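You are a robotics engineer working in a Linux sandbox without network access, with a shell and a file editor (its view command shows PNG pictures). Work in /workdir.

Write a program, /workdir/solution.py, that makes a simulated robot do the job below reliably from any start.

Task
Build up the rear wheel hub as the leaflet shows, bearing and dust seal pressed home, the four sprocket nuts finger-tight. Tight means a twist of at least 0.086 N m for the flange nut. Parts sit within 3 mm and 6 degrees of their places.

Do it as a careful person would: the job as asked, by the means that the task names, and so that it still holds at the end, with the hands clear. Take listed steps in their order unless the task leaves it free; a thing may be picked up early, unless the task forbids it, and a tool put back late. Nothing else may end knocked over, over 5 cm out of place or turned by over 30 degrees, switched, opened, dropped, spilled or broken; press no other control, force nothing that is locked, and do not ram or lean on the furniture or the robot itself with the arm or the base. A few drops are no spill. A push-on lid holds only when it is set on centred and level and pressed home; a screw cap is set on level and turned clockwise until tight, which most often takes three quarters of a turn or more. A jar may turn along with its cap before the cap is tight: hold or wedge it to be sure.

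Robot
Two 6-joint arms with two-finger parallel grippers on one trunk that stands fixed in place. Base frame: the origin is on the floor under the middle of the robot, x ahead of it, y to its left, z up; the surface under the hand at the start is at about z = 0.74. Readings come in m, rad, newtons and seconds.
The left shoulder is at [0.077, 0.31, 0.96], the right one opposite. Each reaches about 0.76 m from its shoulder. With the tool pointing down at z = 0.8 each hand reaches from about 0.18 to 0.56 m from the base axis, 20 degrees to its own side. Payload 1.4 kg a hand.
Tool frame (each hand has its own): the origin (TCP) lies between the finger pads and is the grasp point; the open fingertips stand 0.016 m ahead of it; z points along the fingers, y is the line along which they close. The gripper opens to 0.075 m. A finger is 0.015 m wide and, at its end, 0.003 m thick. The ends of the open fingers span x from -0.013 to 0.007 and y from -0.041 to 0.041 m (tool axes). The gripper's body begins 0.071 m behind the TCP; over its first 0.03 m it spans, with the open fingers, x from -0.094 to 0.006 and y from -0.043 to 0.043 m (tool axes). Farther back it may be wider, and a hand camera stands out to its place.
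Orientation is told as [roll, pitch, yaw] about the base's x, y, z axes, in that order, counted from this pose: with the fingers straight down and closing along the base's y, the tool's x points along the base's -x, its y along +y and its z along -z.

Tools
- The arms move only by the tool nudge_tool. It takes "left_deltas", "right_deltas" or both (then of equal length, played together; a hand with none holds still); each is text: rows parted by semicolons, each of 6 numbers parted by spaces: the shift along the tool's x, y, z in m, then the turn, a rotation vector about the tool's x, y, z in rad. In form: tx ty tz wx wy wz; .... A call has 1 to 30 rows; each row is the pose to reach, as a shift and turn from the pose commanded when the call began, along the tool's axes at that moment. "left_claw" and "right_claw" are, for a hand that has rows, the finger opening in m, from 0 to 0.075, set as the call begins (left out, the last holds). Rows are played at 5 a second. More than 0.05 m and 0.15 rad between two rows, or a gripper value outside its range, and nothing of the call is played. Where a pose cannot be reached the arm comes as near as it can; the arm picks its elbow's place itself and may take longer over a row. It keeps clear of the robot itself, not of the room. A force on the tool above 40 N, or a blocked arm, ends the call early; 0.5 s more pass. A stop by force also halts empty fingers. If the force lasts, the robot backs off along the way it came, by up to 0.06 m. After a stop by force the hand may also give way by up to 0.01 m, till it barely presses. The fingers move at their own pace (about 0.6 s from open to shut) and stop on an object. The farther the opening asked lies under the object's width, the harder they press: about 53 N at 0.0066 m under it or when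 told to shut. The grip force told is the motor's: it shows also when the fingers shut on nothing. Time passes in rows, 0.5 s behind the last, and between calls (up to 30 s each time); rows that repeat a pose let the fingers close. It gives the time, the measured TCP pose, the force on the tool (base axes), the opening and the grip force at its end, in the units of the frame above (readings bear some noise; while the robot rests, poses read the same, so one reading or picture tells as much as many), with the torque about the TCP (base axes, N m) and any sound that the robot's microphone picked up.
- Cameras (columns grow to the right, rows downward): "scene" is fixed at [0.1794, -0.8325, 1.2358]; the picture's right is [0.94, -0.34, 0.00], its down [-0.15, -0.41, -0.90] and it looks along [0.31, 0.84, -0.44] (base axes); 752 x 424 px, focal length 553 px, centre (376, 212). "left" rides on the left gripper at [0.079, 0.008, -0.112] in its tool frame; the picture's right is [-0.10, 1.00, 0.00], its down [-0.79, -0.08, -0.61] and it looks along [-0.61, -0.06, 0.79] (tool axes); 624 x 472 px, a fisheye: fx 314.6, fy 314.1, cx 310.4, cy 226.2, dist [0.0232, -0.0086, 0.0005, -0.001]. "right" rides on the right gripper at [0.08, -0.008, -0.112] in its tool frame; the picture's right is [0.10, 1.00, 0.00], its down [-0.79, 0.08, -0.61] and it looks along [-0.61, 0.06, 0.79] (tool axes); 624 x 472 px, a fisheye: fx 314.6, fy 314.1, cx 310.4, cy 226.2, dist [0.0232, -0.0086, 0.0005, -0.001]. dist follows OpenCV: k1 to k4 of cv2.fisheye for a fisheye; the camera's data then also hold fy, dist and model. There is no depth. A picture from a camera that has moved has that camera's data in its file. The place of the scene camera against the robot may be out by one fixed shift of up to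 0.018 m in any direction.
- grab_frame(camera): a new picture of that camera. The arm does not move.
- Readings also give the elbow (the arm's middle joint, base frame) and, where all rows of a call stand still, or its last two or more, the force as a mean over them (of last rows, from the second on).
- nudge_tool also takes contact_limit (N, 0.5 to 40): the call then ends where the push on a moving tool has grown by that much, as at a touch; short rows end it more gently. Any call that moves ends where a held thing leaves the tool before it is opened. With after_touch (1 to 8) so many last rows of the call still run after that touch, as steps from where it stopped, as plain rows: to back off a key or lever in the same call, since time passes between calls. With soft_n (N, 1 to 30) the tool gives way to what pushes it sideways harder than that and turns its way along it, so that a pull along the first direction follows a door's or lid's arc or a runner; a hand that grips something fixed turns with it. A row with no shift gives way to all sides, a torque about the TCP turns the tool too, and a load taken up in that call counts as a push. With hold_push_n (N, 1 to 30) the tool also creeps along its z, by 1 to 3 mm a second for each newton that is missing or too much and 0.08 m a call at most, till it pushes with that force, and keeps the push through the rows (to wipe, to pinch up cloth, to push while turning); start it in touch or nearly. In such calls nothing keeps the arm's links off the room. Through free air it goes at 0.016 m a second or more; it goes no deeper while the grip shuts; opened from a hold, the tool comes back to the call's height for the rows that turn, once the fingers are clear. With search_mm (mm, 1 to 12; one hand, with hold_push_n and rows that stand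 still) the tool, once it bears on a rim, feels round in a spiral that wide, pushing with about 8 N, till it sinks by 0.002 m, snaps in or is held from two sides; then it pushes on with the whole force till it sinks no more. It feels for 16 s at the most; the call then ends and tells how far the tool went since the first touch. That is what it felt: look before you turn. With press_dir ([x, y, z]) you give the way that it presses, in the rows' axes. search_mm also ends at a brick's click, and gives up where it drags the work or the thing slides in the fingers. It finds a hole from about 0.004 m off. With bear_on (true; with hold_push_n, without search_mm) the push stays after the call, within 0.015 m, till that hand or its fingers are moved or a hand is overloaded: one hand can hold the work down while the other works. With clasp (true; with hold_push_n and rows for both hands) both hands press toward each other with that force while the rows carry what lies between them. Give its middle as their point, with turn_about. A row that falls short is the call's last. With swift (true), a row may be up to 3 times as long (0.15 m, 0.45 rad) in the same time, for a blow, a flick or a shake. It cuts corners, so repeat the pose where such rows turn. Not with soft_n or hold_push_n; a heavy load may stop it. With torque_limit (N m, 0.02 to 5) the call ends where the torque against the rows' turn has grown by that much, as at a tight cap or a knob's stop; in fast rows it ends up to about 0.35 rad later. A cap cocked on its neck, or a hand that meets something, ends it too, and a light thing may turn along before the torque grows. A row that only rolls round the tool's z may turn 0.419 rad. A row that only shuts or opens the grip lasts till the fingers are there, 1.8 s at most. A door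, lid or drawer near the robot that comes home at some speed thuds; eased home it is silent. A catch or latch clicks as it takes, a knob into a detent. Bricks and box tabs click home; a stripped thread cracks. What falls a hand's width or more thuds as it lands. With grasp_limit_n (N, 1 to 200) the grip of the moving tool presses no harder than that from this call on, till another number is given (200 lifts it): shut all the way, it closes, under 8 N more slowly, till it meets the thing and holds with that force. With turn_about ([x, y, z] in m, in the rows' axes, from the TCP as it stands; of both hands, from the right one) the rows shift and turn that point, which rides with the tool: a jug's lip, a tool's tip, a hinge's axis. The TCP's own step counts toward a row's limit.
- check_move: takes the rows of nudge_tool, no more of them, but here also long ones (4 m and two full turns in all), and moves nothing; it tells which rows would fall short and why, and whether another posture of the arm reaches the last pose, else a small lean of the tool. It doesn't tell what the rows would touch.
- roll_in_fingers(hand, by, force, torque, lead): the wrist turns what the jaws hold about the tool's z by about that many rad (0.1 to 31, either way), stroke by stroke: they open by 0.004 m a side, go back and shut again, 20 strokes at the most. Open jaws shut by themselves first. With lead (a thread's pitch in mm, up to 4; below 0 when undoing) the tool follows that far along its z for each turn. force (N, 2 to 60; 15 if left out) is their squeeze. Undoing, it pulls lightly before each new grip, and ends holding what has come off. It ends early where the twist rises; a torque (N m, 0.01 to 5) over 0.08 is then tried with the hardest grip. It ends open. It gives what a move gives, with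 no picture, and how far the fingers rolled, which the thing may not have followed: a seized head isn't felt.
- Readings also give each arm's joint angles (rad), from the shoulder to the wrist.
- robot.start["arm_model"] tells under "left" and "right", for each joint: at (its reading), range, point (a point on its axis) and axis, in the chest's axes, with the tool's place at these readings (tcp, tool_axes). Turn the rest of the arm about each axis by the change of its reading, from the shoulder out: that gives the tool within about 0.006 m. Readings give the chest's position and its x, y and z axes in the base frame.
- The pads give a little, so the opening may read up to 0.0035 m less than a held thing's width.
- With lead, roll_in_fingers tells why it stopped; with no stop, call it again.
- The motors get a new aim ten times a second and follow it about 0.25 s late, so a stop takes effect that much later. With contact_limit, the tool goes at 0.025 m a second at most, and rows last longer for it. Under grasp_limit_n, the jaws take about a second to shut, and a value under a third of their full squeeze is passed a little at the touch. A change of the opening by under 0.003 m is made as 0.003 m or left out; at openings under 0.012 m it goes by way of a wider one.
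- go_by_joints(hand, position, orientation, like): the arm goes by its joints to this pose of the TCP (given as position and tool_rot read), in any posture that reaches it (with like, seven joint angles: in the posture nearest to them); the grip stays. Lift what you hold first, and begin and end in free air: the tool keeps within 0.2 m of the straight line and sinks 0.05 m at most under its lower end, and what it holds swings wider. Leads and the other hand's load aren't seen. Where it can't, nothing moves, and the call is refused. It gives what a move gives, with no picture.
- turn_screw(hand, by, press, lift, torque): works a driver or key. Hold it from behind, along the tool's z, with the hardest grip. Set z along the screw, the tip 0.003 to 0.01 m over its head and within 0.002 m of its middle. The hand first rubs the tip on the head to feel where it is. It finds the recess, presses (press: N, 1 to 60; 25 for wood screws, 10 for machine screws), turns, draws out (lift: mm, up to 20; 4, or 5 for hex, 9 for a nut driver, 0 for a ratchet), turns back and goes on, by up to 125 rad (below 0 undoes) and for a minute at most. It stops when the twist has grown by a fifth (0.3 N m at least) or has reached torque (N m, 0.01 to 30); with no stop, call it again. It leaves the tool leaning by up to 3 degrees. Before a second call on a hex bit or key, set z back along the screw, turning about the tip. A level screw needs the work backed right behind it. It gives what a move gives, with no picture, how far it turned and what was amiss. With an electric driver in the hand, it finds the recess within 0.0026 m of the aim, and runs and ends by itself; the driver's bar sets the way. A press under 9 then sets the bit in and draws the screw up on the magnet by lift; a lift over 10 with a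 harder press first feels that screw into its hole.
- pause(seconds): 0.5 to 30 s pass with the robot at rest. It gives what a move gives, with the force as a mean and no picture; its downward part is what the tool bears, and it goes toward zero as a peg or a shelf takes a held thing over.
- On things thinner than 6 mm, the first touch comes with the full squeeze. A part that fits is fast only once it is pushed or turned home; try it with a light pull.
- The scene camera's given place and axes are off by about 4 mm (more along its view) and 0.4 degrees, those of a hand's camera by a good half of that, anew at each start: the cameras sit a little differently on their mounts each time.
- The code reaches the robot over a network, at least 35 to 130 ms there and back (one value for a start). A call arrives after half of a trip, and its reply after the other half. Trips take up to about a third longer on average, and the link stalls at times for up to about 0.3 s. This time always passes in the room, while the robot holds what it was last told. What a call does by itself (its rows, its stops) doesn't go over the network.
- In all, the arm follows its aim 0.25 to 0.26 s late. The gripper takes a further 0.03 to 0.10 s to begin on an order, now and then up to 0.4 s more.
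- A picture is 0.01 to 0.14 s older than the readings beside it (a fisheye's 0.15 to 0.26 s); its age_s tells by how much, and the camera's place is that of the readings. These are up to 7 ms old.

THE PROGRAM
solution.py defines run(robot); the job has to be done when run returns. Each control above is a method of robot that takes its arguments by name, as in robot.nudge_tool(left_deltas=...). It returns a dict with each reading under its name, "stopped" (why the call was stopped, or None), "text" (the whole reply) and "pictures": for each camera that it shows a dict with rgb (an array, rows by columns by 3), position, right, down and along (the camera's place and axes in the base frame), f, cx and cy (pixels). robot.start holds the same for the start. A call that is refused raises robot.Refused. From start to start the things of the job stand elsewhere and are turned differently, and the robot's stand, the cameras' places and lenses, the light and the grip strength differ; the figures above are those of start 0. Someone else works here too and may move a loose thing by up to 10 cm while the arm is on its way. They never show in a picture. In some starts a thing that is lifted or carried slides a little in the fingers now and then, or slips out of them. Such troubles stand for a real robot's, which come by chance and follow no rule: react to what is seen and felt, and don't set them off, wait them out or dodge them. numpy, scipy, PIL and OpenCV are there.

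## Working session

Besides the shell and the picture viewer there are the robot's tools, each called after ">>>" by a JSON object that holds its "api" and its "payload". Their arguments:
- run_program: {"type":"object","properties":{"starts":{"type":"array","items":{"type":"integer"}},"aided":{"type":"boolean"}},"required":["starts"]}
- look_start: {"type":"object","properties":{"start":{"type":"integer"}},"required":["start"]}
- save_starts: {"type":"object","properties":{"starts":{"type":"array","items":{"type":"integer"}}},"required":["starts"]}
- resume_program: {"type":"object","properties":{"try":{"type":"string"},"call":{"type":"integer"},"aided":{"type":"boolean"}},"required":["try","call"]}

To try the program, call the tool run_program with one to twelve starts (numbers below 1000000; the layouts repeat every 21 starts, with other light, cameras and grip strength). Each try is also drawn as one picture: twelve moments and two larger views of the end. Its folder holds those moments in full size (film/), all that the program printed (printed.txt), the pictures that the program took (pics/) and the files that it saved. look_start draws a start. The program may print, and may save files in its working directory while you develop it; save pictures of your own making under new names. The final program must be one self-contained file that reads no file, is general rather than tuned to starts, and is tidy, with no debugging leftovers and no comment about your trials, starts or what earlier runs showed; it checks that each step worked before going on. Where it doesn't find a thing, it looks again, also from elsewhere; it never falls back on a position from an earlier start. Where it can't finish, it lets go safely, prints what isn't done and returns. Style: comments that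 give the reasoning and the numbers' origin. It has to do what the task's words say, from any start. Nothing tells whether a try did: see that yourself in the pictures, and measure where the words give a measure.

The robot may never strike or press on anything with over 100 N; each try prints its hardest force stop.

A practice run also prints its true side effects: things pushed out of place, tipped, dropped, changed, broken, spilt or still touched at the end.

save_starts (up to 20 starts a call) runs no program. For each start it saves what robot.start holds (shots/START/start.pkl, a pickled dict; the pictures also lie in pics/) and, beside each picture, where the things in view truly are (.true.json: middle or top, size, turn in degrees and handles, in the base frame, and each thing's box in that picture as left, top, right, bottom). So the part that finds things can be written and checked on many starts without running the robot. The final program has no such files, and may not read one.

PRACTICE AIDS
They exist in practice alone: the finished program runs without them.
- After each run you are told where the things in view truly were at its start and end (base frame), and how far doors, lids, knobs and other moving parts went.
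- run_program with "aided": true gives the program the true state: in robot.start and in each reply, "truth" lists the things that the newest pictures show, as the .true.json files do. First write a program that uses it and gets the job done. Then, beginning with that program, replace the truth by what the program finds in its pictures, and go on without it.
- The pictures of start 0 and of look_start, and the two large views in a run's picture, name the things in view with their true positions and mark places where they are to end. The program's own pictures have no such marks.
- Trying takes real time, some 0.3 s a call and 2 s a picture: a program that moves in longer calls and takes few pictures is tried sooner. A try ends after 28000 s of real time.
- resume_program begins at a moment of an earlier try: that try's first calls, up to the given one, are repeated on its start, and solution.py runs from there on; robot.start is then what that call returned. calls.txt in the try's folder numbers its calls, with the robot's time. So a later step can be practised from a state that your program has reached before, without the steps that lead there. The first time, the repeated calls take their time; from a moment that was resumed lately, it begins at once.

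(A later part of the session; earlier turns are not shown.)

```bash
cd /workdir; grep -v circle runs/033_start1/log.txt | awk '/CHECKPOINT 12/{f=1} f' | head -60 | cut -c1-150; echo ======; grep -v circle runs/033_start4/log.txt | awk '/CHECKPOINT 10/{f=1} f' | grep -v "stroke [0-9]*[124578] " | grep -v " gauge " | head -70 | cut -c1-150
```

```text
#582 t1069 CHECKPOINT 12
#583 t1070 fetch nut right lean 0.00 cost 0.15 [354.3 -293.5] -> [338.8 -0.2]
#591 t1081 miss [0.4 0.9 0.3 0.2 0.1 -0.8]
#593 t1084 grip w11.8 m 0.72 off [0.1 -0.2 0.4 0.1 0.0 -0.7]
#597 t1092 gauge [-0.8 2.3 56.0 1.2 -0.9 0.9] m 0.73 0.69 w11.8 TRUE-est [0.7 0.6 -1.2] h12
#599 t1094 gauge [-0.6 -0.8 47.2 -0.3 -0.2 0.3] m 0.71 0.67 w11.8 TRUE-est [0.4 0.1 -1.5] h12
#601 t1096 gauge [-0.1 0.5 45.7 0.0 -0.1 -0.1] m 0.76 0.65 w11.8 TRUE-est [0.6 0.6 -2.0] h13
#604 t1099 gauge [-0.6 0.1 40.3 -0.1 -0.3 -0.4] m 0.82 0.68 w11.8 TRUE-est [-0.1 0.7 -1.7] h13
#607 t1103 gauge [-0.6 0.1 40.3 -0.0 -0.4 -0.6] m 0.87 0.68 w11.8 TRUE-est [-0.1 0.7 -1.6] h13
#610 t1108 gauge [-0.6 0.0 40.2 0.0 -0.5 -0.7] m 0.85 0.68 w11.8 TRUE-est [-0.0 0.7 -1.5] h13
#612 t1110 gauge [-1.1 -0.8 45.4 0.3 0.1 -0.9] m 0.80 0.67 w11.8 TRUE-est [0.4 0.3 -0.9] h12
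#614 t1112 gauge [-0.7 1.3 43.2 0.3 -0.6 -0.0] m 0.80 0.67 w11.8 TRUE-est [1.2 0.3 -1.5] h12
#616 t1114 gauge [-0.2 0.1 46.9 -0.1 0.4 -0.2] m 0.82 0.66 w11.8 TRUE-est [0.8 0.3 -1.3] h12
#619 t1117 gauge [-0.4 -0.0 40.0 -0.2 0.1 0.6] m 0.79 0.68 w12.2 TRUE-est [1.2 0.9 -1.4] h13
#622 t1121 gauge [-0.3 -0.0 40.0 -0.1 0.0 0.9] m 0.80 0.67 w12.2 TRUE-est [1.3 1.0 -1.3] h13
#625 t1126 gauge [-0.3 0.0 39.9 -0.2 -0.1 1.1] m 0.77 0.68 w12.2 TRUE-est [1.3 0.9 -1.3] h13
#627 t1128 gauge [-0.8 0.2 41.9 0.1 -0.1 -0.7] m 0.81 0.68 w11.8 TRUE-est [0.6 0.8 -1.1] h12
#629 t1130 gauge [-0.3 -0.3 46.6 0.0 0.1 -0.4] m 0.76 0.66 w11.8 TRUE-est [0.7 0.3 -0.9] h12
#632 t1133 gauge [-0.3 -0.0 39.9 -0.2 -0.1 -0.1] m 0.85 0.66 w12.2 TRUE-est [0.5 0.2 -1.2] h13
#635 t1137 gauge [-0.3 -0.0 39.8 -0.2 -0.1 -0.4] m 0.82 0.66 w12.2 TRUE-est [0.5 0.2 -1.2] h13
#638 t1141 gauge [-0.3 -0.1 39.8 -0.2 -0.2 0.1] m 0.87 0.65 w12.2 TRUE-est [0.5 0.1 -1.2] h13
#640 t1144 gauge [-0.8 -0.8 46.2 0.1 -0.2 -0.8] m 0.82 0.66 w12.2 TRUE-est [1.0 0.3 -0.4] h12
#642 t1146 gauge [-0.3 -0.2 43.5 -0.1 -0.0 -0.2] m 0.77 0.63 w12.2 TRUE-est [0.7 0.3 -0.8] h12
#645 t1149 gauge [-0.2 -0.1 39.8 -0.5 -0.2 -0.3] m 0.78 0.65 w12.2 TRUE-est [0.7 0.2 -1.2] h13
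#648 t1153 gauge [-0.2 -0.1 39.8 -0.5 -0.3 -0.6] m 0.78 0.66 w12.2 TRUE-est [0.6 0.2 -1.1] h13
#651 t1157 gauge [-0.2 -0.1 39.7 -0.5 -0.3 -0.2] m 0.72 0.66 w12.2 TRUE-est [0.6 0.2 -1.1] h13
#651 t1157 >> Setback: the nut doesn't go in
#662 t1174 fetch nut right lean 0.00 cost 0.15 [399.7 -299.9] -> [337.4 1.2]
#670 t1183 miss [-0.7 -0.1 -0.1 0.1 -0.1 -1.5]
#672 t1185 grip w11.8 m 0.79 off [-0.5 0.3 -0.1 0.2 -0.2 -0.1]
#676 t1193 gauge [0.6 -0.6 56.5 0.3 -0.2 -0.3] m 0.68 0.67 w11.8 TRUE-est [0.5 0.8 -1.8] h12
#678 t1195 gauge [-0.8 -0.4 46.8 -0.2 -0.2 0.6] m 0.70 0.68 w11.8 TRUE-est [0.3 0.7 -2.1] h13
#680 t1198 gauge [-0.2 0.6 44.0 0.2 0.1 -0.1] m 0.76 0.66 w11.8 TRUE-est [0.3 1.1 -1.4] h12
#683 t1200 gauge [-0.7 0.2 40.7 0.0 0.0 0.3] m 0.73 0.67 w11.8 TRUE-est [0.5 0.9 -2.0] h13
#686 t1205 gauge [-0.7 0.2 40.7 0.2 -0.0 -0.1] m 0.70 0.67 w11.8 TRUE-est [0.5 0.9 -2.0] h13
#689 t1209 gauge [-0.7 0.2 40.7 0.1 -0.2 0.0] m 0.75 0.68 w11.8 TRUE-est [0.5 0.7 -1.9] h13
#691 t1211 gauge [-0.9 0.6 42.5 -0.0 -0.0 0.2] m 0.75 0.67 w11.8 TRUE-est [0.5 1.1 -1.9] h13
#693 t1213 gauge [0.4 0.5 47.8 0.2 -0.3 -0.1] m 0.75 0.67 w11.8 TRUE-est [0.7 1.1 -2.0] h13
#696 t1216 gauge [-0.8 0.3 41.1 0.0 -0.0 0.3] m 0.69 0.66 w11.8 TRUE-est [0.4 0.9 -2.5] h13
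#699 t1221 gauge [-0.9 0.3 41.0 0.2 -0.1 0.2] m 0.71 0.66 w11.8 TRUE-est [0.4 0.9 -2.4] h13
#702 t1225 gauge [-0.8 0.3 41.0 0.2 -0.2 0.5] m 0.70 0.67 w11.8 TRUE-est [0.4 0.9 -2.4] h13
#704 t1227 gauge [-0.8 0.4 41.0 0.4 -0.1 -0.8] m 0.72 0.65 w11.8 TRUE-est [0.7 1.3 -1.3] h12
#706 t1230 gauge [-0.8 0.3 41.0 0.6 -0.0 -0.8] m 0.73 0.67 w11.8 TRUE-est [-0.2 1.5 -2.3] h13
#708 t1232 gauge [-0.6 0.6 41.1 0.5 0.1 0.1] m 0.75 0.67 w11.8 TRUE-est [0.1 1.4 -2.3] h13
#710 t1234 gauge [0.5 -0.4 49.9 -0.3 -0.1 0.1] m 0.72 0.65 w11.8 TRUE-est [0.5 1.0 -2.2] h13
#712 t1236 gauge [0.1 -0.4 48.3 -0.4 -0.3 -0.4] m 0.76 0.67 w11.8 TRUE-est [0.2 1.3 -1.6] h12
#715 t1239 gauge [-1.0 0.5 40.6 -1.0 -0.5 0.8] m 0.56 0.65 w11.8 TRUE-est [-0.4 1.4 -1.9] h14
#718 t1243   held m 0.55 slid [-0.1 0.0 0.0 0.1 0.0 0.2]
#718 t1243 gauge [-0.9 0.5 40.6 -0.8 -0.6 1.0] m 0.55 0.66 w11.8 TRUE-est [-0.4 1.3 -2.0] h14
#721 t1248   held m 0.53 slid [-0.0 0.1 0.0 0.1 0.0 0.2]
#721 t1248 gauge [-0.9 0.5 40.6 -0.6 -0.6 1.2] m 0.53 0.65 w11.8 TRUE-est [-0.4 1.3 -2.0] h14
#723 t1250   held m 0.52 slid [-0.0 -0.1 -0.0 0.1 0.0 0.4]
#723 t1250 gauge [-1.9 0.5 47.1 0.1 -0.2 0.3] m 0.52 0.66 w11.8 TRUE-est [0.3 1.4 -1.4] h14
#725 t1252   held m 0.49 slid [-0.0 0.2 0.1 0.1 0.0 -0.1]
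#725 t1252 gauge [-0.2 0.1 47.7 -0.3 -0.2 -0.1] m 0.49 0.65 w11.8 TRUE-est [0.3 0.6 -1.9] h14
#728 t1256 gauge [-0.3 0.0 40.2 -0.2 -0.0 -0.9] m 0.79 0.65 w12.2 TRUE-est [-0.3 0.7 -1.6] h13
#731 t1260 gauge [-0.4 0.1 40.2 -0.1 -0.1 -1.0] m 0.78 0.65 w12.2 TRUE-est [-0.2 0.7 -1.6] h13
#734 t1264 gauge [-0.3 0.0 40.1 -0.2 -0.1 -1.3] m 0.77 0.65 w12.2 TRUE-est [-0.3 0.6 -1.6] h13
#734 t1264 >> Setback: the nut doesn't go in
#745 t1282 fetch nut right lean 0.00 cost 0.15 [359.9 -320.3] -> [337.0 -0.2]
======
#513 t780 CHECKPOINT 10
#514 t782 fetch nut right lean 0.00 cost 0.22 [508.3 -448.5] -> [472.6 -113.8]
#522 t792 miss [1.5 -0.4 2.3 -0.1 -0.2 -0.3]
#524 t795 miss [0.8 0.4 1.2 0.1 -0.1 -0.7]
#526 t797 grip w14.8 m 0.44 off [1.9 -0.1 1.0 0.1 -0.3 -9.2]
#530 t805   held m 0.84 slid [1.1 2.2 1.4 1.1 -0.5 -9.5]
#542 t826 height nut 8.2 tilt 0.9 m 0.81 TRUE-est [0.6 0.4 -0.6] h12
#542 t826 stroke 0 0.008195 [-0.6 -1.4 -3.3 -0.8 0.5 -0.4]
#549 t858 height nut 7.1 tilt 0.5 m 0.79 TRUE-est [0.0 -0.1 -0.5] h12
#549 t858 stroke 3 0.007063 [-0.7 -1.6 -3.1 -0.2 0.5 0.2]
#556 t889 height nut 6.0 tilt 0.8 m 0.85 TRUE-est [0.1 0.1 -0.5] h12
#556 t889 stroke 6 0.006024 [-1.5 -1.8 -2.5 -0.4 0.5 -0.0]
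#563 t920 height nut 4.4 tilt 1.3 m 0.83 TRUE-est [0.4 -0.8 -0.6] h12
#563 t920 stroke 9 0.004404 [1.8 -0.8 -1.4 0.5 0.7 -0.6]
#565 t932 stroke 10 0.003988 [0.5 -2.0 -1.7 -0.4 0.3 -0.3]
#570 t953 height nut 3.3 tilt 2.2 m 0.84 TRUE-est [-0.4 -0.7 -0.7] h12
#572 t963 stroke 13 0.002898 [0.3 -2.1 -2.3 -0.4 0.5 -0.4]
#577 t984 height nut 2.0 tilt 2.1 m 0.83 TRUE-est [0.4 -0.7 -0.4] h12
#579 t995 stroke 16 0.001582 [0.7 -1.6 -2.9 -0.3 0.4 -0.3]
#582 t1007   said: stopped in row 6 (right hand): the torque grew by the amount asked; the commanded pose is now the measured one
#583 t1008 lag 0.025 0.01875 0.08
#584 t1009 lag 0.05 0.02974 0.18
#585 t1010 lag 0.075 0.03852 0.21
#589 t1013 height nut 1.0 tilt 1.0 m 0.88 TRUE-est [0.9 0.6 -1.1] h12
#589 t1013 >> Done: nut 1
#589 t1013 CHECKPOINT 11
#590 t1014 fetch nut right lean 0.00 cost 0.23 [489.4 -532.6] -> [416.9 -185.9]
#598 t1026 miss [0.8 0.9 1.7 0.2 0.1 -0.6]
#600 t1028 miss [0.2 0.3 -0.7 0.3 0.1 0.2]
#602 t1030 grip w12.1 m 0.65 off [0.7 0.7 -1.2 0.4 0.0 -1.3]
#622 t1064 height nut 8.2 tilt 1.5 m 0.77 TRUE-est [0.4 -0.4 0.3] h12
#622 t1064 stroke 0 0.008238 [-0.4 -1.4 -4.2 -0.7 1.4 -0.7]
#629 t1097 height nut 6.4 tilt 1.2 m 0.83 TRUE-est [0.6 0.2 0.8] h12
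#629 t1097 stroke 3 0.006441 [0.3 -1.3 -1.6 0.0 0.1 0.3]
#636 t1128 height nut 5.3 tilt 1.7 m 0.81 TRUE-est [-0.3 1.1 1.0] h12
#636 t1128 stroke 6 0.00527 [-0.4 -1.5 -1.1 -0.0 0.7 -0.2]
#643 t1159 height nut 4.2 tilt 2.7 m 0.78 TRUE-est [0.7 -0.0 -0.1] h12
#643 t1159 stroke 9 0.004214 [0.7 0.0 -2.6 -0.1 0.2 -0.5]
#645 t1169 stroke 10 0.003798 [-1.3 -1.1 -1.8 -0.1 0.3 -0.3]
#650 t1189 height nut 2.7 tilt 2.0 m 0.77 TRUE-est [0.2 0.8 0.6] h12
#652 t1202 stroke 13 0.002304 [-0.8 -1.4 -2.2 -0.2 0.4 -0.5]
#657 t1221 height nut 1.8 tilt 2.3 m 0.76 TRUE-est [0.2 1.2 0.7] h12
#659 t1231 stroke 16 0.001421 [-1.5 -1.0 -2.0 -0.4 0.5 -0.2]
#662 t1243   said: stopped in row 6 (right hand): the torque grew by the amount asked; the commanded pose is now the measured one
#663 t1244 lag 0.025 0.01477 0.05
#664 t1245 lag 0.05 0.01836 0.08
#665 t1246 lag 0.075 0.02984 0.12
#666 t1247 lag 0.1 0.03751 0.23
#670 t1250 height nut 0.2 tilt 1.5 m 0.86 TRUE-est [-1.5 0.4 0.2] h12
#670 t1250 >> Done: nut 2
#670 t1250 CHECKPOINT 12
#671 t1251 fetch nut right lean 0.00 cost 0.39 [508.5 -568.1] -> [408.4 -121.1]
#679 t1263 miss [0.3 -0.4 -1.2 0.0 0.0 0.3]
#681 t1265 miss [0.2 0.2 -1.9 0.0 0.1 -1.4]
#683 t1267 miss [-0.8 -0.0 0.2 -0.0 0.2 -0.5]
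#685 t1269 grip w15.0 m 0.67 off [1.1 0.9 1.2 0.4 -0.1 -5.6]
#699 t1292   said: stopped in row 14 (right hand): the torque grew by the amount asked; the commanded pose is now the measured one
#700 t1293 lag 0.025 0.01232 0
#701 t1294 lag 0.05 0.01421 0.05
#702 t1295 lag 0.075 0.01409 0.01
#703 t1296 lag 0.1 0.01499 0.03
#704 t1297 lag 0.125 0.01253 0.04
#705 t1298 lag 0.15 0.0111 0.06
#706 t1299 lag 0.175 0.0137 0.05
#707 t1300 lag 0.2 0.01209 0.02
#708 t1301 lag 0.225 0.01084 0.03
#709 t1302 lag 0.25 0.01127 0.05
#710 t1303 lag 0.275 0.01252 0
#711 t1304 lag 0.3 0.009522 0.03
#714 t1310 height nut 8.3 tilt 0.5 m 0.78 TRUE-est [1.0 1.3 -1.1] h12
```

```bash
cd /workdir; grep -v circle runs/033_start5/log.txt | awk '/CHECKPOINT 9/{f=1} f' | head -40 | cut -c1-150; echo ======; grep -v circle runs/033_start2/log.txt | awk '/CHECKPOINT 6/{f=1} f' | head -60 | cut -c1-150
```

```text
#418 t652 CHECKPOINT 9
#419 t653 fetch sprocket right lean 0.49 cost 0.83 [652.9 -183.6] -> [417.6 -83.2]
#423 t659 sight sprocket m 0.86 moved [-0.6 -2.4 1.9 -0.7 -0.1 -0.2] z 10.6
#427 t664 miss [1.1 1.8 0.9 0.2 -0.2 -0.1]
#429 t666 miss [-1.6 0.9 -0.5 0.0 0.1 -0.1]
#431 t668 grip w45.9 m 0.86 off [-1.6 0.7 -1.6 0.2 0.3 2.8]
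#435 t675 gauge [-0.5 -0.6 53.4 -1.2 -0.2 -0.2] m 0.86 0.72 w45.9 TRUE-est [-0.5 -0.1 -0.3] h9
#437 t678 gauge [0.3 1.0 46.0 -0.1 0.2 1.4] m 0.89 0.70 w45.9 TRUE-est [-0.1 -0.2 1.0] h6
#439 t680 gauge [-1.1 -0.3 45.7 0.7 0.1 -1.2] m 0.87 0.68 w45.9 TRUE-est [0.3 0.5 0.3] h7
#441 t682 gauge [-3.2 1.4 53.2 0.4 0.2 20.2] m 0.86 0.56 w45.9 TRUE-est [0.3 1.4 -7.1] h6
#443 t687 gauge [2.2 0.3 40.9 -0.5 0.1 -2.9] m 0.87 0.63 w45.6 TRUE-est [-0.7 0.2 0.1] h7
#445 t689 gauge [-1.6 1.1 42.9 0.0 0.6 -1.9] m 0.86 0.61 w45.6 TRUE-est [-0.2 0.3 0.1] h7
#447 t691 gauge [0.2 0.5 48.6 0.2 -2.1 -0.5] m 0.86 0.45 w45.6 TRUE-est [-1.1 -2.7 -3.6] h7
#450 t694 gauge [6.3 -2.3 41.9 -0.1 -1.9 -0.3] m 0.89 0.55 w45.6 TRUE-est [-2.5 -4.1 -0.6] h6
#453 t699 gauge [8.2 -2.6 38.1 -0.1 0.0 0.2] m 0.87 0.59 w45.6 TRUE-est [-3.0 -4.3 2.9] h6
#456 t702 height sprocket 0.1 tilt 0.3 m 0.34 TRUE-est [3.7 2.5 16.6] h6
#456 t702 >> Setback: the sprocket doesn't sit right
#460 t706 find sprocket [ 0.419 -0.085] ['sprocket']
#462 t709 find sprocket [ 0.55 -0.06] ['sprocket']
#464 t712 find sprocket [ 0.4  -0.24] ['sprocket']
#466 t715 find sprocket [ 0.55 -0.24] ['sprocket']
#469 t724 find sprocket [0.475 0.027] ['sprocket']
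#471 t727 find sprocket [0.4  0.12] ['sprocket']
#473 t730 find sprocket [0.55 0.12] ['sprocket']
#476 t738 find sprocket [ 0.7  -0.06] ['sprocket']
#478 t741 find sprocket [ 0.7  -0.24] ['sprocket']
#480 t745 find sprocket [ 0.4  -0.42] ['sprocket']
#483 t751 find sprocket [0.7  0.12] ['sprocket']
#486 t759 find sprocket [ 0.55 -0.42] ['sprocket']
#489 t765 find sprocket [0.4 0.3] ['sprocket']
#491 t768 find sprocket [0.55 0.3 ] ['sprocket']
#494 t775 find sprocket [ 0.7  -0.42] ['sprocket']
#497 t782 find sprocket [0.7 0.3] ['sprocket']
#500 t789 find sprocket [ 0.4 -0.6] ['sprocket']
#502 t792 find sprocket [ 0.55 -0.6 ] ['sprocket']
#505 t797 find sprocket [0.4  0.48] ['sprocket']
#507 t800 find sprocket [0.55 0.48] ['sprocket']
#510 t807 find sprocket [ 0.7 -0.6] ['sprocket']
#513 t814 find sprocket [0.7  0.48] ['sprocket']
#513 t814 >> Setback: no sprocket is to be found
======
#256 t408 CHECKPOINT 6
#257 t408 ferry collar left lean 0.56 cost 0.93 [629.5 93.3] -> [400.0 200.0]
#261 t417 sight collar m 0.46 moved [-0.7 -1.4 -0.6 0.0 0.0 3.2] z -0.6
#263 t419 sight collar m 0.54 moved [1.6 0.4 0.3 0.0 0.0 0.5] z 0.3
#265 t421 miss [-1.2 1.4 -1.4 -0.2 -0.1 -1.1]
#267 t423 sight collar m 0.55 moved [-0.8 -2.1 0.3 0.0 0.0 9.8] z 0.3
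#267 t423 miss [0.0 -1.0 2.1 -0.2 -0.2 10.0]
#269 t425 sight collar m 0.55 moved [0.4 2.5 0.8 0.0 0.0 -4.5] z 0.8
#269 t425 miss [2.0 3.2 0.2 0.0 -0.1 -4.6]
#271 t428 miss [-0.7 1.2 -0.3 -0.0 0.2 0.1]
#273 t430 grip w21.3 m 0.65 off [-1.0 0.2 -0.2 0.2 0.3 0.0]
#282 t445 ferry damper left lean 0.49 cost 0.94 [621.5 225.9] -> [420.0 300.0]
#290 t456 miss [-0.0 -0.7 1.6 -0.4 -0.2 -0.3]
#292 t458 miss [-1.0 0.7 -2.9 0.3 0.3 -0.1]
#294 t460 miss [-1.1 -0.3 1.9 -0.1 0.1 0.1]
#296 t463 grip w29.9 m 0.67 off [-0.9 -1.8 5.3 -1.9 0.5 1.2]
#305 t478 fetch damper left lean 0.35 cost 0.45 [421.4 301.3] -> [452.3 -68.0]
#309 t484 sight damper m 0.84 moved [-1.8 1.9 0.8 0.0 0.0 -0.3] z 0.8
#313 t488 miss [1.0 1.1 0.8 0.0 -0.3 -0.2]
#315 t491 grip w29.9 m 0.67 off [0.8 0.2 1.3 -0.3 0.2 -0.1]
#319 t499 gauge [-2.4 -0.8 74.1 -0.4 0.4 -0.3] m 0.65 0.78 w29.9 TRUE-est [-1.7 1.8 0.9] h23
#321 t501 gauge [0.2 -1.9 68.8 -0.8 0.3 -0.4] m 0.65 0.78 w29.9 TRUE-est [-1.5 1.7 0.2] h24
#323 t503 gauge [0.2 -0.5 66.4 0.1 -0.1 -0.2] m 0.65 0.78 w29.9 TRUE-est [-1.9 1.4 0.6] h23
#326 t507   held m 0.61 slid [1.0 -0.8 1.7 -3.4 -3.7 -0.3]
#326 t507 gauge [0.9 -1.7 54.4 -4.5 -1.7 -0.5] m 0.61 0.75 w29.9 TRUE-est [-2.0 2.1 -2.4] h29
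#333 t518 press 3 False [-18.7 15.2 3.1 -1.3 -1.5 0.2]
#334 t519 press 6 False [-21.9 17.6 1.8 -0.6 -0.8 -0.1]
#336 t520 tips 67.65
#343 t529 press 3 False [-25.0 21.4 4.6 0.4 -0.1 -0.4]
#344 t531 press 11 False [-25.1 23.2 3.2 0.7 -0.1 -0.2]
#346 t532 tips 62.27
#353 t545 press 3 False [-28.7 20.4 6.1 -1.3 -0.8 -0.2]
#354 t547 press 16 False [-31.6 23.3 -2.5 -0.3 0.1 -0.5]
#356 t549 tips 85.92
#358 t555 >> Setback: the damper doesn't sit right
#358 t555 ferry collar left lean 0.00 cost 0.13 [403.3 198.8] -> [400.0 260.0]
#361 t560 sight collar m 0.72 moved [-2.4 1.1 -0.1 0.0 0.0 -0.0] z -0.1
#365 t565 miss [-1.0 1.3 -0.6 -0.4 -0.2 0.2]
#367 t567 miss [-1.6 -0.6 0.2 -0.1 0.1 -0.0]
#369 t569 grip w21.3 m 0.63 off [-0.9 0.1 0.9 -0.2 -0.4 -0.0]
#378 t582 ferry collar left lean 0.00 cost 0.10 [400.8 258.9] -> [400.0 300.0]
#386 t591 miss [1.4 -0.3 0.1 -0.1 -0.2 2.4]
#388 t593 grip w21.6 m 0.68 off [1.2 -0.1 0.2 -0.0 -0.4 2.4]
#397 t606 ferry sprocket right lean 0.00 cost 1.19 [646.6 -301.6] -> [440.0 -680.0]
#402 t616 sight sprocket m 0.81 moved [2.4 0.7 -4.0 -0.0 0.1 -0.2] z 4.6
#404 t618 sight sprocket m 0.84 moved [3.2 0.3 4.9 0.1 -0.5 0.1] z 9.5
#406 t621 miss [-1.8 -0.5 -4.9 -0.3 0.6 -0.0]
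#408 t623 miss [-1.3 -0.5 -2.4 0.0 0.4 0.2]
#410 t625 miss [0.8 -0.0 0.8 0.0 -0.0 0.0]
#412 t627 grip w47.1 m 0.87 off [-0.6 1.0 -0.5 0.4 0.5 0.9]
#416 t636   held m 0.80 slid [-1.0 -0.6 -1.0 0.0 2.3 -0.5]
#421 t644 ferry collar left lean 0.00 cost 0.11 [400.9 300.0] -> [400.0 340.0]
#430 t658 sight collar m 0.60 moved [-0.0 0.2 0.3 0.0 0.0 -0.0] z 0.3
#430 t658 miss [1.1 0.7 1.3 -0.2 -0.2 -0.2]
#432 t660 sight collar m 0.56 moved [-0.2 -0.1 0.5 0.0 0.0 -3.1] z 0.5
#432 t660 miss [-0.4 -1.3 1.0 0.1 0.0 -3.3]
#434 t662 grip w21.6 m 0.64 off [-0.2 -0.1 0.9 0.1 -0.2 -3.2]
#443 t675 ferry collar left lean 0.00 cost 0.10 [401.3 341.4] -> [400.0 300.0]
#447 t680 sight collar m 0.59 moved [0.2 -0.3 0.2 0.0 0.0 -0.1] z 0.2
#451 t684 sight collar m 0.57 moved [-0.1 -0.7 0.4 0.0 0.0 0.5] z 0.4
```

```bash
cd /workdir; cat dev/t9.py; cat dev/t7.py; cat dev/off.py; ls runs/033_start0/d | sed -n '1,400p' | awk -F_ '$1>=374 && $1<=400' | tr '\n' ' '; for s in 1 4 5; do echo; echo == $s; awk '/CHECKPOINT 8/{f=1} /CHECKPOINT 10/{f=0} f' runs/033_start$s/log.txt | cut -c1-150; done
```

```text
from t7 import *
run=sys.argv[1]; F=views(run,None); ims=[]
for n in sys.argv[3:]:
    im=cv2.imread(F[int(n)]); r=int(sys.argv[2]); c=(300,222); im=cv2.resize(im[max(c[1]-r,0):c[1]+r,max(c[0]-r,0):c[0]+r],(380,380),interpolation=cv2.INTER_CUBIC); cv2.putText(im,n,(3,14),0,.5,(0,255,255),1); ims.append(im)
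sheet(ims,4)
from off import *
np.set_printoptions(precision=1)
import re
def views(run,J):
    calls=[l.split() for l in open(f'/workdir/runs/{run}/calls.txt')]; g=[int(c[0]) for c in calls if c[-1]=='grab_frame']
    fs=sorted(f for f in glob.glob(f'/workdir/runs/{run}/pics/*t.png') if '/000_' not in f); assert len(g)==len(fs),(len(g),len(fs))
    return dict(zip(g,fs))
def getview(f,J,opening):
    h=[h for h in J.hands if h.side==f[:-4].split('_')[-1]][0]; p=loadpic(f); return View(p,h,h.joints(camera_pose(p)@inverse(h.given_mount)),opening)
if __name__=='__main__':
  ims=[]
  for run,ns,at in (('030_start0',(168,170,172,174),(357.6,203.6)),('030_start0',(221,223,227,229),(496,194.5)),('030_start19',(150,152,156,158),(392.8,275.5)),('030_start19',(193,195,197,199),(534.4,114.3))):
    J=load(f'/workdir/runs/{run}/ck04.pkl',NoRobot)['job']; F=views(run,J); part=min(J.bench.all(DAMPERS),key=lambda p:length(p.pose[:2,3]*1e3-at)); P=part.pose
    for n in ns:
        v=getview(F[n],J,.0285 if n==ns[-1] else .045); f=v.fit(DAMPER,v.slide(DAMPER,P,10),spread(5,5,.05,8),reach=5); f=v.fit(DAMPER,f.pose,spread(5,5,.05,8),reach=3); g=v.fit(DAMPER,f.pose,spread(5,5,5,8),reach=4); P=f.pose
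        print(run,n,'level m %.2f'%f.match,six(offset(levelled(part.pose,TABLE),f.pose)),'free m %.2f'%g.match,six(offset(levelled(part.pose,TABLE),g.pose)))
        if n in ns[2:]: ims.append(draw(v,[(DAMPER,f.pose)],size=380))
  sheet(ims,4)
import sys,glob,pickle,time; sys.path.insert(0,'/workdir/dev')
exec(''.join(open(f).read() for f in sorted(glob.glob('/workdir/src/[a-z]_*.py'))))
np.set_printoptions(precision=4,suppress=True,linewidth=200)
class FakeArm:
    def __init__(s,cam,tool,side): s.cam,s.tool,s.side=cam,tool,side
    def true_pose(s,q): return s.tool
    def mount(s): return inverse(s.tool)@s.cam
def mkview(l,raw=False):
    cam,tool=l['raw'] if raw else (l['camera'],l['tool'])
    return View(dict(rgb=l['rgb'],f=l['focal'][0],fy=l['focal'][1],cx=l['centre'][0],cy=l['centre'][1],dist=l['bend'][:4][::-1]),FakeArm(cam,tool,l['side']),None,l['opening'])
def sheet(ims,cols,name='/workdir/v/m.png',size=None):
    if size: ims=[cv2.resize(i,(size,size*i.shape[0]//i.shape[1]),interpolation=cv2.INTER_AREA) for i in ims]
    while len(ims)%cols: ims.append(ims[0]*0)
    cv2.imwrite(name,np.vstack([np.hstack(ims[i:i+cols]) for i in range(0,len(ims),cols)]))
SURV=[0,1,2,3,4,5,6,7,8,9,13,19]
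def surv(i): return pickle.load(open(f'/workdir/runs/028_start{i}/survey.pkl','rb'))
def truth_pose(t):
    T=upright((*t['centre'][:2],t['foot_top_z'][0]),t['yaw']*DEG)
    return T
_x=open('/workdir/dev/xlib.py').read(); exec(_x[_x.index('def draw('):_x.index('def look_pose')])
import json
def loadpic(f):
    p={k:(np.array(v) if isinstance(v,list) else v) for k,v in json.load(open(f[:-4]+'.json')).items()}; p['rgb']=cv2.imread(f)[...,::-1].copy(); return p
def alltruth(i):
    out=[]
    for f in glob.glob(f'/workdir/shots/{i}/pics/*.true.json'):
        for t in json.load(open(f))['things']:
            if not any(t['name']==o['name'] and t['centre']==o['centre'] for o in out): out.append(t)
    return out
def rawarms(i):
    class FR: start=pickle.load(open(f'/workdir/shots/{i}/start.pkl','rb'))
    return {h:Arm(FR,h,dict(FR.start)) for h in SHOULDERS}
def rawview(arms,f,opening=.05):
    a=arms[f[:-4].split('_')[-1]]; p=loadpic(f); return View(p,a,a.joints(camera_pose(p)@inverse(a.given_mount)),opening)
def LOG(*a): pass
_x=open('/workdir/dev/log.py').read(); exec(_x[_x.index('import pickle'):_x.index('def LOG')]); 
class NoRobot:
    class Refused(Exception): pass
def kload(f):
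    K=load(f,NoRobot); v=K['view']; v.image=cv2.GaussianBlur(v.rgb.astype(np.float32),(0,0),.6); return K
0374_gauge.jpg 0376_gauge.jpg 0379_gauge.jpg 0382_gauge.jpg 0385_gauge.jpg 0387_gauge.jpg 0389_gauge.jpg 0391_gauge.jpg 0393_gauge.jpg 0393_held.jpg 0395_gauge.jpg 0395_held.jpg 0397_gauge.jpg 0397_held.jpg 0400_gauge.jpg 0400_held.jpg 
== 1
#320 t482 CHECKPOINT 8
#321 t483 fetch carrier right lean 0.07 cost 0.21 [538.0 -448.8] -> [376.2 -26.1]
#326 t494 sight carrier m 0.77 moved [3.6 -0.3 -0.3 0.0 0.0 0.5] z -0.3
#330 t498 miss [-1.0 -0.0 -1.3 -0.2 0.2 -0.0]
#332 t500 miss [-1.5 0.8 -3.6 0.1 0.4 -0.1]
#334 t502 miss [-1.4 0.6 -4.2 -0.1 0.4 0.0]
#336 t505 miss [-0.2 0.4 -0.8 -0.0 0.2 0.3]
#338 t507 grip w51.4 m 0.81 off [0.6 0.2 -0.9 0.2 0.1 0.3]
#342 t516 gauge [1.5 0.4 74.3 0.2 0.3 -0.1] m 0.75 0.81 w51.4 TRUE-est [0.2 0.7 -0.3] h42
#344 t518 gauge [1.1 0.4 67.9 0.3 -0.2 0.2] m 0.74 0.81 w51.4 TRUE-est [0.8 1.6 -1.9] h43
#346 t521 gauge [1.5 1.2 66.1 0.1 -0.5 -0.1] m 0.74 0.77 w51.4 TRUE-est [0.3 0.9 -1.1] h42
#348 t523 gauge [-0.1 1.3 67.0 0.2 -0.3 -0.2] m 0.75 0.79 w51.4 TRUE-est [-0.3 1.0 -1.0] h42
#350 t525 gauge [0.4 -0.1 67.7 0.1 -0.1 -0.2] m 0.74 0.79 w51.4 TRUE-est [0.1 1.2 -0.7] h42
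#353 t529 gauge [-1.4 -0.6 45.6 -0.2 -0.2 0.0] m 0.73 0.74 w51.4 TRUE-est [0.1 1.0 -0.6] h42
#356 t532 height carrier -1.3 tilt 1.0 m 0.58 TRUE-est [-1.0 0.4 0.8] h41
#356 t532 >> Done: carrier
#356 t532 CHECKPOINT 9
#357 t533 fetch sprocket right lean 0.00 cost 0.28 [558.8 -226.2] -> [375.6 -26.0]
#365 t543 miss [-0.9 0.2 0.1 0.0 0.1 0.1]
#367 t546 grip w47.0 m 0.83 off [-0.2 -0.8 0.3 -0.3 0.2 -0.8]
#371 t553   held m 0.84 slid [-1.1 -1.0 -1.1 -2.7 1.5 0.9]
#371 t553 gauge [0.7 -3.1 50.1 0.6 2.4 0.1] m 0.84 0.75 w47.0 TRUE-est [-0.2 -0.0 -4.1] h14
#373 t555 gauge [-0.2 0.8 45.8 -0.0 -0.0 1.0] m 0.86 0.77 w47.0 TRUE-est [-0.5 0.8 -0.8] h7
#375 t557 gauge [0.3 -0.1 47.8 0.3 -0.4 -0.3] m 0.85 0.77 w47.0 TRUE-est [-0.1 0.1 -0.8] h8
#378 t561 gauge [0.4 -0.5 36.8 0.1 -0.3 -0.1] m 0.76 0.75 w47.0 TRUE-est [-0.4 -0.4 -0.8] h8
#381 t563 height sprocket 0.8 tilt 0.1 m 0.77 TRUE-est [-0.4 -0.3 -0.1] h6
#381 t563 >> Done: sprocket

== 4
#416 t659 CHECKPOINT 8
#417 t659 fetch carrier right lean 0.00 cost 0.03 [440.4 -309.1] -> [446.1 -149.6]
#425 t669 miss [-0.2 0.8 1.0 0.1 -0.1 0.1]
#427 t671 grip w51.5 m 0.80 off [0.2 -0.2 1.1 -0.3 -0.3 0.0]
#431 t678 gauge [0.2 0.2 76.8 0.2 0.2 0.2] m 0.75 0.76 w51.5 TRUE-est [-0.6 -0.1 -1.8] h43
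#433 t680 gauge [-0.2 0.2 67.1 -0.2 0.1 -0.3] m 0.77 0.75 w51.5 TRUE-est [-1.0 0.1 -1.1] h42
#436 t684 gauge [-0.9 0.3 45.6 0.1 -0.1 -0.2] m 0.76 0.77 w51.5 TRUE-est [-0.0 -0.3 -0.6] h41
#439 t686 height carrier -0.2 tilt 0.4 m 0.74 TRUE-est [0.2 -0.3 -0.3] h41
#439 t686 >> Done: carrier
#439 t686 CHECKPOINT 9
#440 t688 fetch sprocket right lean 0.49 cost 0.82 [656.7 -321.9] -> [444.2 -149.8]
#448 t698 miss [-0.6 -0.2 0.7 0.0 -0.0 0.0]
#450 t700 grip w46.1 m 0.89 off [-0.3 0.4 -0.1 0.7 -0.1 0.7]
#454 t708 gauge [-2.4 -1.3 51.6 0.3 -0.4 0.1] m 0.85 0.69 w45.9 TRUE-est [-0.6 0.6 0.4] h7
#456 t710 gauge [-1.6 -0.2 43.9 0.5 0.7 -0.2] m 0.89 0.59 w45.9 TRUE-est [-0.2 0.1 0.1] h7
#458 t713 gauge [1.6 0.3 46.3 -0.0 -0.4 0.1] m 0.88 0.68 w45.9 TRUE-est [-0.3 -0.6 -0.3] h7
#460 t715 gauge [1.4 0.6 45.9 0.2 -0.2 0.6] m 0.88 0.65 w45.9 TRUE-est [-0.1 0.1 0.1] h7
#462 t717 gauge [0.3 -0.1 46.7 0.1 0.1 0.1] m 0.88 0.66 w45.9 TRUE-est [-0.0 -0.2 0.3] h7
#465 t720 gauge [1.7 0.7 40.5 0.3 -0.0 0.6] m 0.86 0.58 w45.9 TRUE-est [-0.7 -0.1 0.5] h6
#468 t725 gauge [1.7 0.7 40.6 0.2 0.1 0.2] m 0.86 0.57 w45.9 TRUE-est [-0.5 -0.1 0.4] h6
#471 t729 gauge [1.6 0.9 40.5 0.1 0.2 0.0] m 0.88 0.58 w45.9 TRUE-est [-0.4 -0.1 0.5] h6
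#473 t732 gauge [-1.5 -1.0 44.1 0.1 0.4 -0.1] m 0.87 0.60 w45.9 TRUE-est [0.7 -1.0 -0.1] h7
#475 t734 gauge [0.6 -0.2 46.3 -0.1 0.1 -0.6] m 0.87 0.66 w45.9 TRUE-est [0.7 -0.0 -0.3] h7
#477 t736 gauge [0.1 0.2 46.3 0.1 0.1 0.3] m 0.89 0.64 w45.9 TRUE-est [0.2 -0.4 -0.3] h7
#480 t739 gauge [2.2 1.4 40.6 0.3 0.1 1.5] m 0.87 0.59 w45.9 TRUE-est [0.0 -0.8 0.4] h6
#483 t744 gauge [2.2 1.3 40.5 0.4 0.0 1.4] m 0.86 0.59 w45.9 TRUE-est [-0.0 -0.8 0.5] h6
#486 t748 gauge [2.3 1.3 40.5 0.3 0.0 -0.1] m 0.85 0.58 w45.9 TRUE-est [-0.1 -0.8 0.5] h6
#488 t750 gauge [-1.0 -0.0 44.4 -0.2 0.5 0.4] m 0.89 0.61 w45.9 TRUE-est [0.3 0.0 -0.4] h8
#490 t752 gauge [1.0 0.3 46.7 0.3 -0.2 0.4] m 0.86 0.68 w45.9 TRUE-est [0.3 -0.6 0.3] h7
#492 t755 gauge [-1.1 -1.0 45.3 0.0 0.4 -0.4] m 0.88 0.63 w45.9 TRUE-est [0.3 -0.1 -0.3] h8
#494 t757 gauge [0.8 0.6 45.5 0.1 0.0 0.5] m 0.89 0.65 w45.9 TRUE-est [0.6 0.1 0.5] h6
#496 t760 gauge [0.3 -0.5 46.8 0.0 -0.2 -0.7] m 0.87 0.67 w45.9 TRUE-est [-0.1 -0.8 0.2] h7
#499 t763 gauge [1.8 0.9 40.6 0.1 0.3 -0.4] m 0.86 0.58 w45.9 TRUE-est [0.5 -0.2 0.4] h6
#502 t767 gauge [1.8 0.9 40.6 0.1 0.3 -0.3] m 0.86 0.55 w45.9 TRUE-est [0.5 -0.1 0.4] h6
#505 t772 gauge [1.9 0.9 40.6 0.1 0.4 -0.5] m 0.86 0.56 w45.9 TRUE-est [0.4 -0.2 0.4] h6
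#507 t774 gauge [0.3 0.0 45.4 0.2 0.1 0.2] m 0.87 0.67 w45.9 TRUE-est [-0.0 -0.2 0.6] h6
#510 t778 gauge [0.2 0.7 37.1 0.3 0.1 0.1] m 0.87 0.57 w45.9 TRUE-est [1.1 -0.9 -0.1] h7
#513 t780 height sprocket 0.3 tilt 0.3 m 0.83 TRUE-est [0.2 -0.5 0.4] h6
#513 t780 >> Done: sprocket

== 5
#391 t617 CHECKPOINT 8
#392 t618 fetch carrier right lean 0.00 cost 0.04 [462.1 -481.2] -> [418.9 -83.5]
#396 t624 sight carrier m 0.78 moved [0.3 0.2 3.4 0.0 0.0 -0.0] z 3.4
#398 t626 sight carrier m 0.75 moved [-0.4 -0.3 3.4 0.0 0.0 -0.0] z 3.4
#400 t628 sight carrier m 0.73 moved [0.2 0.2 3.3 0.0 0.0 0.1] z 3.3
#400 t628 miss [-0.3 0.2 -1.0 0.1 0.0 0.2]
#402 t631 grip w51.3 m 0.73 off [-0.1 0.8 0.8 -0.5 0.1 0.2]
#406 t639 gauge [-1.6 -0.3 73.9 -0.4 0.2 -0.1] m 0.74 0.84 w51.3 TRUE-est [-0.8 0.9 -0.9] h41
#408 t641 gauge [1.4 -0.9 69.2 0.0 -0.3 -0.2] m 0.75 0.84 w51.3 TRUE-est [-0.3 0.0 -1.2] h42
#410 t644 gauge [2.6 -1.0 69.5 -0.2 -0.2 0.3] m 0.75 0.84 w51.3 TRUE-est [0.3 0.1 -1.5] h42
#412 t646 gauge [0.7 0.2 66.1 -0.1 -0.4 0.1] m 0.75 0.81 w51.3 TRUE-est [-0.3 0.3 -2.1] h42
#415 t650 gauge [-0.6 0.1 45.5 0.4 -0.0 0.2] m 0.75 0.74 w51.3 TRUE-est [0.7 0.5 -0.5] h41
#418 t652 height carrier -0.2 tilt 1.0 m 0.73 TRUE-est [-0.2 0.7 -0.3] h41
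#418 t652 >> Done: carrier
#418 t652 CHECKPOINT 9
#419 t653 fetch sprocket right lean 0.49 cost 0.83 [652.9 -183.6] -> [417.6 -83.2]
#423 t659 sight sprocket m 0.86 moved [-0.6 -2.4 1.9 -0.7 -0.1 -0.2] z 10.6
#427 t664 miss [1.1 1.8 0.9 0.2 -0.2 -0.1]
#429 t666 miss [-1.6 0.9 -0.5 0.0 0.1 -0.1]
#431 t668 grip w45.9 m 0.86 off [-1.6 0.7 -1.6 0.2 0.3 2.8]
#435 t675 gauge [-0.5 -0.6 53.4 -1.2 -0.2 -0.2] m 0.86 0.72 w45.9 TRUE-est [-0.5 -0.1 -0.3] h9
#437 t678 gauge [0.3 1.0 46.0 -0.1 0.2 1.4] m 0.89 0.70 w45.9 TRUE-est [-0.1 -0.2 1.0] h6
#439 t680 gauge [-1.1 -0.3 45.7 0.7 0.1 -1.2] m 0.87 0.68 w45.9 TRUE-est [0.3 0.5 0.3] h7
#441 t682 gauge [-3.2 1.4 53.2 0.4 0.2 20.2] m 0.86 0.56 w45.9 TRUE-est [0.3 1.4 -7.1] h6
#443 t687 gauge [2.2 0.3 40.9 -0.5 0.1 -2.9] m 0.87 0.63 w45.6 TRUE-est [-0.7 0.2 0.1] h7
#445 t689 gauge [-1.6 1.1 42.9 0.0 0.6 -1.9] m 0.86 0.61 w45.6 TRUE-est [-0.2 0.3 0.1] h7
#447 t691 gauge [0.2 0.5 48.6 0.2 -2.1 -0.5] m 0.86 0.45 w45.6 TRUE-est [-1.1 -2.7 -3.6] h7
#450 t694 gauge [6.3 -2.3 41.9 -0.1 -1.9 -0.3] m 0.89 0.55 w45.6 TRUE-est [-2.5 -4.1 -0.6] h6
#453 t699 gauge [8.2 -2.6 38.1 -0.1 0.0 0.2] m 0.87 0.59 w45.6 TRUE-est [-3.0 -4.3 2.9] h6
#456 t702 height sprocket 0.1 tilt 0.3 m 0.34 TRUE-est [3.7 2.5 16.6] h6
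#456 t702 >> Setback: the sprocket doesn't sit right
#460 t706 find sprocket [ 0.419 -0.085] ['sprocket']
#462 t709 find sprocket [ 0.55 -0.06] ['sprocket']
#464 t712 find sprocket [ 0.4  -0.24] ['sprocket']
#466 t715 find sprocket [ 0.55 -0.24] ['sprocket']
#469 t724 find sprocket [0.475 0.027] ['sprocket']
#471 t727 find sprocket [0.4  0.12] ['sprocket']
#473 t730 find sprocket [0.55 0.12] ['sprocket']
#476 t738 find sprocket [ 0.7  -0.06] ['sprocket']
#478 t741 find sprocket [ 0.7  -0.24] ['sprocket']
#480 t745 find sprocket [ 0.4  -0.42] ['sprocket']
#483 t751 find sprocket [0.7  0.12] ['sprocket']
#486 t759 find sprocket [ 0.55 -0.42] ['sprocket']
#489 t765 find sprocket [0.4 0.3] ['sprocket']
#491 t768 find sprocket [0.55 0.3 ] ['sprocket']
#494 t775 find sprocket [ 0.7  -0.42] ['sprocket']
#497 t782 find sprocket [0.7 0.3] ['sprocket']
#500 t789 find sprocket [ 0.4 -0.6] ['sprocket']
#502 t792 find sprocket [ 0.55 -0.6 ] ['sprocket']
#505 t797 find sprocket [0.4  0.48] ['sprocket']
#507 t800 find sprocket [0.55 0.48] ['sprocket']
#510 t807 find sprocket [ 0.7 -0.6] ['sprocket']
#513 t814 find sprocket [0.7  0.48] ['sprocket']
#513 t814 >> Setback: no sprocket is to be found
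#515 t817 find sprocket [0.4  0.48] ['sprocket']
#517 t820 find sprocket [0.55 0.48] ['sprocket']
#519 t823 find sprocket [0.4 0.3] ['sprocket']
#521 t826 find sprocket [0.55 0.3 ] ['sprocket']
#523 t828 find sprocket [0.7  0.48] ['sprocket']
#525 t831 find sprocket [0.7 0.3] ['sprocket']
#527 t835 sight seal m 0.84 moved [-2.0 -1.5 0.2 0.0 0.0 -0.0] z 0.2
#527 t835 find sprocket [0.4  0.12] ['sprocket']
#529 t838 find sprocket [0.55 0.12] ['sprocket']
#531 t840 find sprocket [0.7  0.12] ['sprocket']
#534 t849 find sprocket [ 0.4  -0.06] ['sprocket']
#536 t851 find sprocket [ 0.55 -0.06] ['sprocket']
#538 t854 find sprocket [ 0.7  -0.06] ['sprocket']
#540 t857 find sprocket [ 0.4  -0.24] ['sprocket']
#542 t860 find sprocket [ 0.55 -0.24] ['sprocket']
#544 t862 find sprocket [ 0.7  -0.24] ['sprocket']
#546 t866 find sprocket [ 0.4  -0.42] ['sprocket']
#548 t869 find sprocket [ 0.55 -0.42] ['sprocket']
#550 t871 find sprocket [ 0.7  -0.42] ['sprocket']
#552 t875 find sprocket [ 0.4 -0.6] ['sprocket']
#554 t878 find sprocket [ 0.55 -0.6 ] ['sprocket']
#556 t880 find sprocket [ 0.7 -0.6] ['sprocket']
#556 t880 >> Setback: no sprocket is to be found
#559 t886 find sprocket [0.4  0.48] ['sprocket']
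#561 t889 find sprocket [0.55 0.48] ['sprocket']
#563 t892 find sprocket [0.4 0.3] ['sprocket']
#565 t895 find sprocket [0.55 0.3 ] ['sprocket']
#567 t898 find sprocket [0.7  0.48] ['sprocket']
#569 t901 find sprocket [0.7 0.3] ['sprocket']
#571 t904 find sprocket [0.4  0.12] ['sprocket']
#573 t907 find sprocket [0.55 0.12] ['sprocket']
#575 t909 find sprocket [0.7  0.12] ['sprocket']
#578 t918 find sprocket [ 0.4  -0.06] ['sprocket']
#580 t921 find sprocket [ 0.55 -0.06] ['sprocket']
#582 t923 find sprocket [ 0.7  -0.06] ['sprocket']
#584 t927 find sprocket [ 0.4  -0.24] ['sprocket']
#586 t930 find sprocket [ 0.55 -0.24] ['sprocket']
#588 t932 find sprocket [ 0.7  -0.24] ['sprocket']
#590 t935 find sprocket [ 0.4  -0.42] ['sprocket']
#592 t938 find sprocket [ 0.55 -0.42] ['sprocket']
#594 t941 find sprocket [ 0.7  -0.42] ['sprocket']
#596 t944 find sprocket [ 0.4 -0.6] ['sprocket']
#598 t947 find sprocket [ 0.55 -0.6 ] ['sprocket']
#600 t949 find sprocket [ 0.7 -0.6] ['sprocket']
#600 t949 >> Setback: no sprocket is to be found
#603 t956 find sprocket [0.4  0.48] ['sprocket']
#605 t958 find sprocket [0.55 0.48] ['sprocket']
#607 t961 find sprocket [0.4 0.3] ['sprocket']
#609 t964 find sprocket [0.55 0.3 ] ['sprocket']
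#611 t967 find sprocket [0.7  0.48] ['sprocket']
#613 t970 find sprocket [0.7 0.3] ['sprocket']
#615 t974 find sprocket [0.4  0.12] ['sprocket']
#617 t976 find sprocket [0.55 0.12] ['sprocket']
#619 t979 find sprocket [0.7  0.12] ['sprocket']
#622 t988 find sprocket [ 0.4  -0.06] ['sprocket']
#624 t990 find sprocket [ 0.55 -0.06] ['sprocket']
#626 t993 find sprocket [ 0.7  -0.06] ['sprocket']
#628 t996 find sprocket [ 0.4  -0.24] ['sprocket']
#630 t999 find sprocket [ 0.55 -0.24] ['sprocket']
#632 t1001 find sprocket [ 0.7  -0.24] ['sprocket']
#634 t1005 find sprocket [ 0.4  -0.42] ['sprocket']
#636 t1008 find sprocket [ 0.55 -0.42] ['sprocket']
#638 t1010 find sprocket [ 0.7  -0.42] ['sprocket']
#640 t1014 find sprocket [ 0.4 -0.6] ['sprocket']
#642 t1016 find sprocket [ 0.55 -0.6 ] ['sprocket']
#644 t1019 find sprocket [ 0.7 -0.6] ['sprocket']
#644 t1019 >> Setback: no sprocket is to be found
#647 t1025 find sprocket [0.4  0.48] ['sprocket']
#649 t1028 find sprocket [0.55 0.48] ['sprocket']
#651 t1031 find sprocket [0.4 0.3] ['sprocket']
#653 t1034 find sprocket [0.55 0.3 ] ['sprocket']
#655 t1037 find sprocket [0.7  0.48] ['sprocket']
#657 t1040 find sprocket [0.7 0.3] ['sprocket']
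#659 t1043 find sprocket [0.4  0.12] ['sprocket']
#661 t1046 find sprocket [0.55 0.12] ['sprocket']
#663 t1048 find sprocket [0.7  0.12] ['sprocket']
#666 t1057 find sprocket [ 0.4  -0.06] ['sprocket']
#668 t1060 find sprocket [ 0.55 -0.06] ['sprocket']
#670 t1062 find sprocket [ 0.7  -0.06] ['sprocket']
#672 t1065 find sprocket [ 0.4  -0.24] ['sprocket']
#674 t1068 find sprocket [ 0.55 -0.24] ['sprocket']
#676 t1070 find sprocket [ 0.7  -0.24] ['sprocket']
#678 t1074 find sprocket [ 0.4  -0.42] ['sprocket']
#680 t1077 find sprocket [ 0.55 -0.42] ['sprocket']
#682 t1079 find sprocket [ 0.7  -0.42] ['sprocket']
#684 t1083 find sprocket [ 0.4 -0.6] ['sprocket']
#686 t1085 find sprocket [ 0.55 -0.6 ] ['sprocket']
#688 t1088 find sprocket [ 0.7 -0.6] ['sprocket']
#688 t1088 >> Setback: no sprocket is to be found
#691 t1094 find sprocket [0.4  0.48] ['sprocket']
#693 t1097 find sprocket [0.55 0.48] ['sprocket']
#695 t1100 find sprocket [0.4 0.3] ['sprocket']
#697 t1103 find sprocket [0.55 0.3 ] ['sprocket']
#699 t1105 find sprocket [0.7  0.48] ['sprocket']
#701 t1108 find sprocket [0.7 0.3] ['sprocket']
#703 t1112 find sprocket [0.4  0.12] ['sprocket']
#705 t1115 find sprocket [0.55 0.12] ['sprocket']
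#707 t1117 find sprocket [0.7  0.12] ['sprocket']
#710 t1126 find sprocket [ 0.4  -0.06] ['sprocket']
#712 t1128 find sprocket [ 0.55 -0.06] ['sprocket']
#714 t1131 find sprocket [ 0.7  -0.06] ['sprocket']
#716 t1134 find sprocket [ 0.4  -0.24] ['sprocket']
#718 t1137 find sprocket [ 0.55 -0.24] ['sprocket']
#720 t1139 find sprocket [ 0.7  -0.24] ['sprocket']
#722 t1143 find sprocket [ 0.4  -0.42] ['sprocket']
#724 t1146 find sprocket [ 0.55 -0.42] ['sprocket']
#726 t1148 find sprocket [ 0.7  -0.42] ['sprocket']
#728 t1152 find sprocket [ 0.4 -0.6] ['sprocket']
#730 t1154 find sprocket [ 0.55 -0.6 ] ['sprocket']
#732 t1157 find sprocket [ 0.7 -0.6] ['sprocket']
#732 t1157 >> Setback: no sprocket is to be found
#733 t1160 >> Not done: sprocket t=1160
```

```bash
cd /workdir/dev; python t9.py 033_start0 200 355 374 379 385 391 393 400 430
```

```text
Traceback (most recent call last):
  File "/workdir/dev/t9.py", line 4, in <module>
    im=cv2.imread(F[int(n)]); r=int(sys.argv[2]); c=(300,222); im=cv2.resize(im[max(c[1]-r,0):c[1]+r,max(c[0]-r,0):c[0]+r],(380,380),interpolation=cv2.INTER_CUBIC); cv2.putText(im,n,(3,14),0,.5,(0,255,255),1); ims.append(im)
                  ~^^^^^^^^
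KeyError: 355
```

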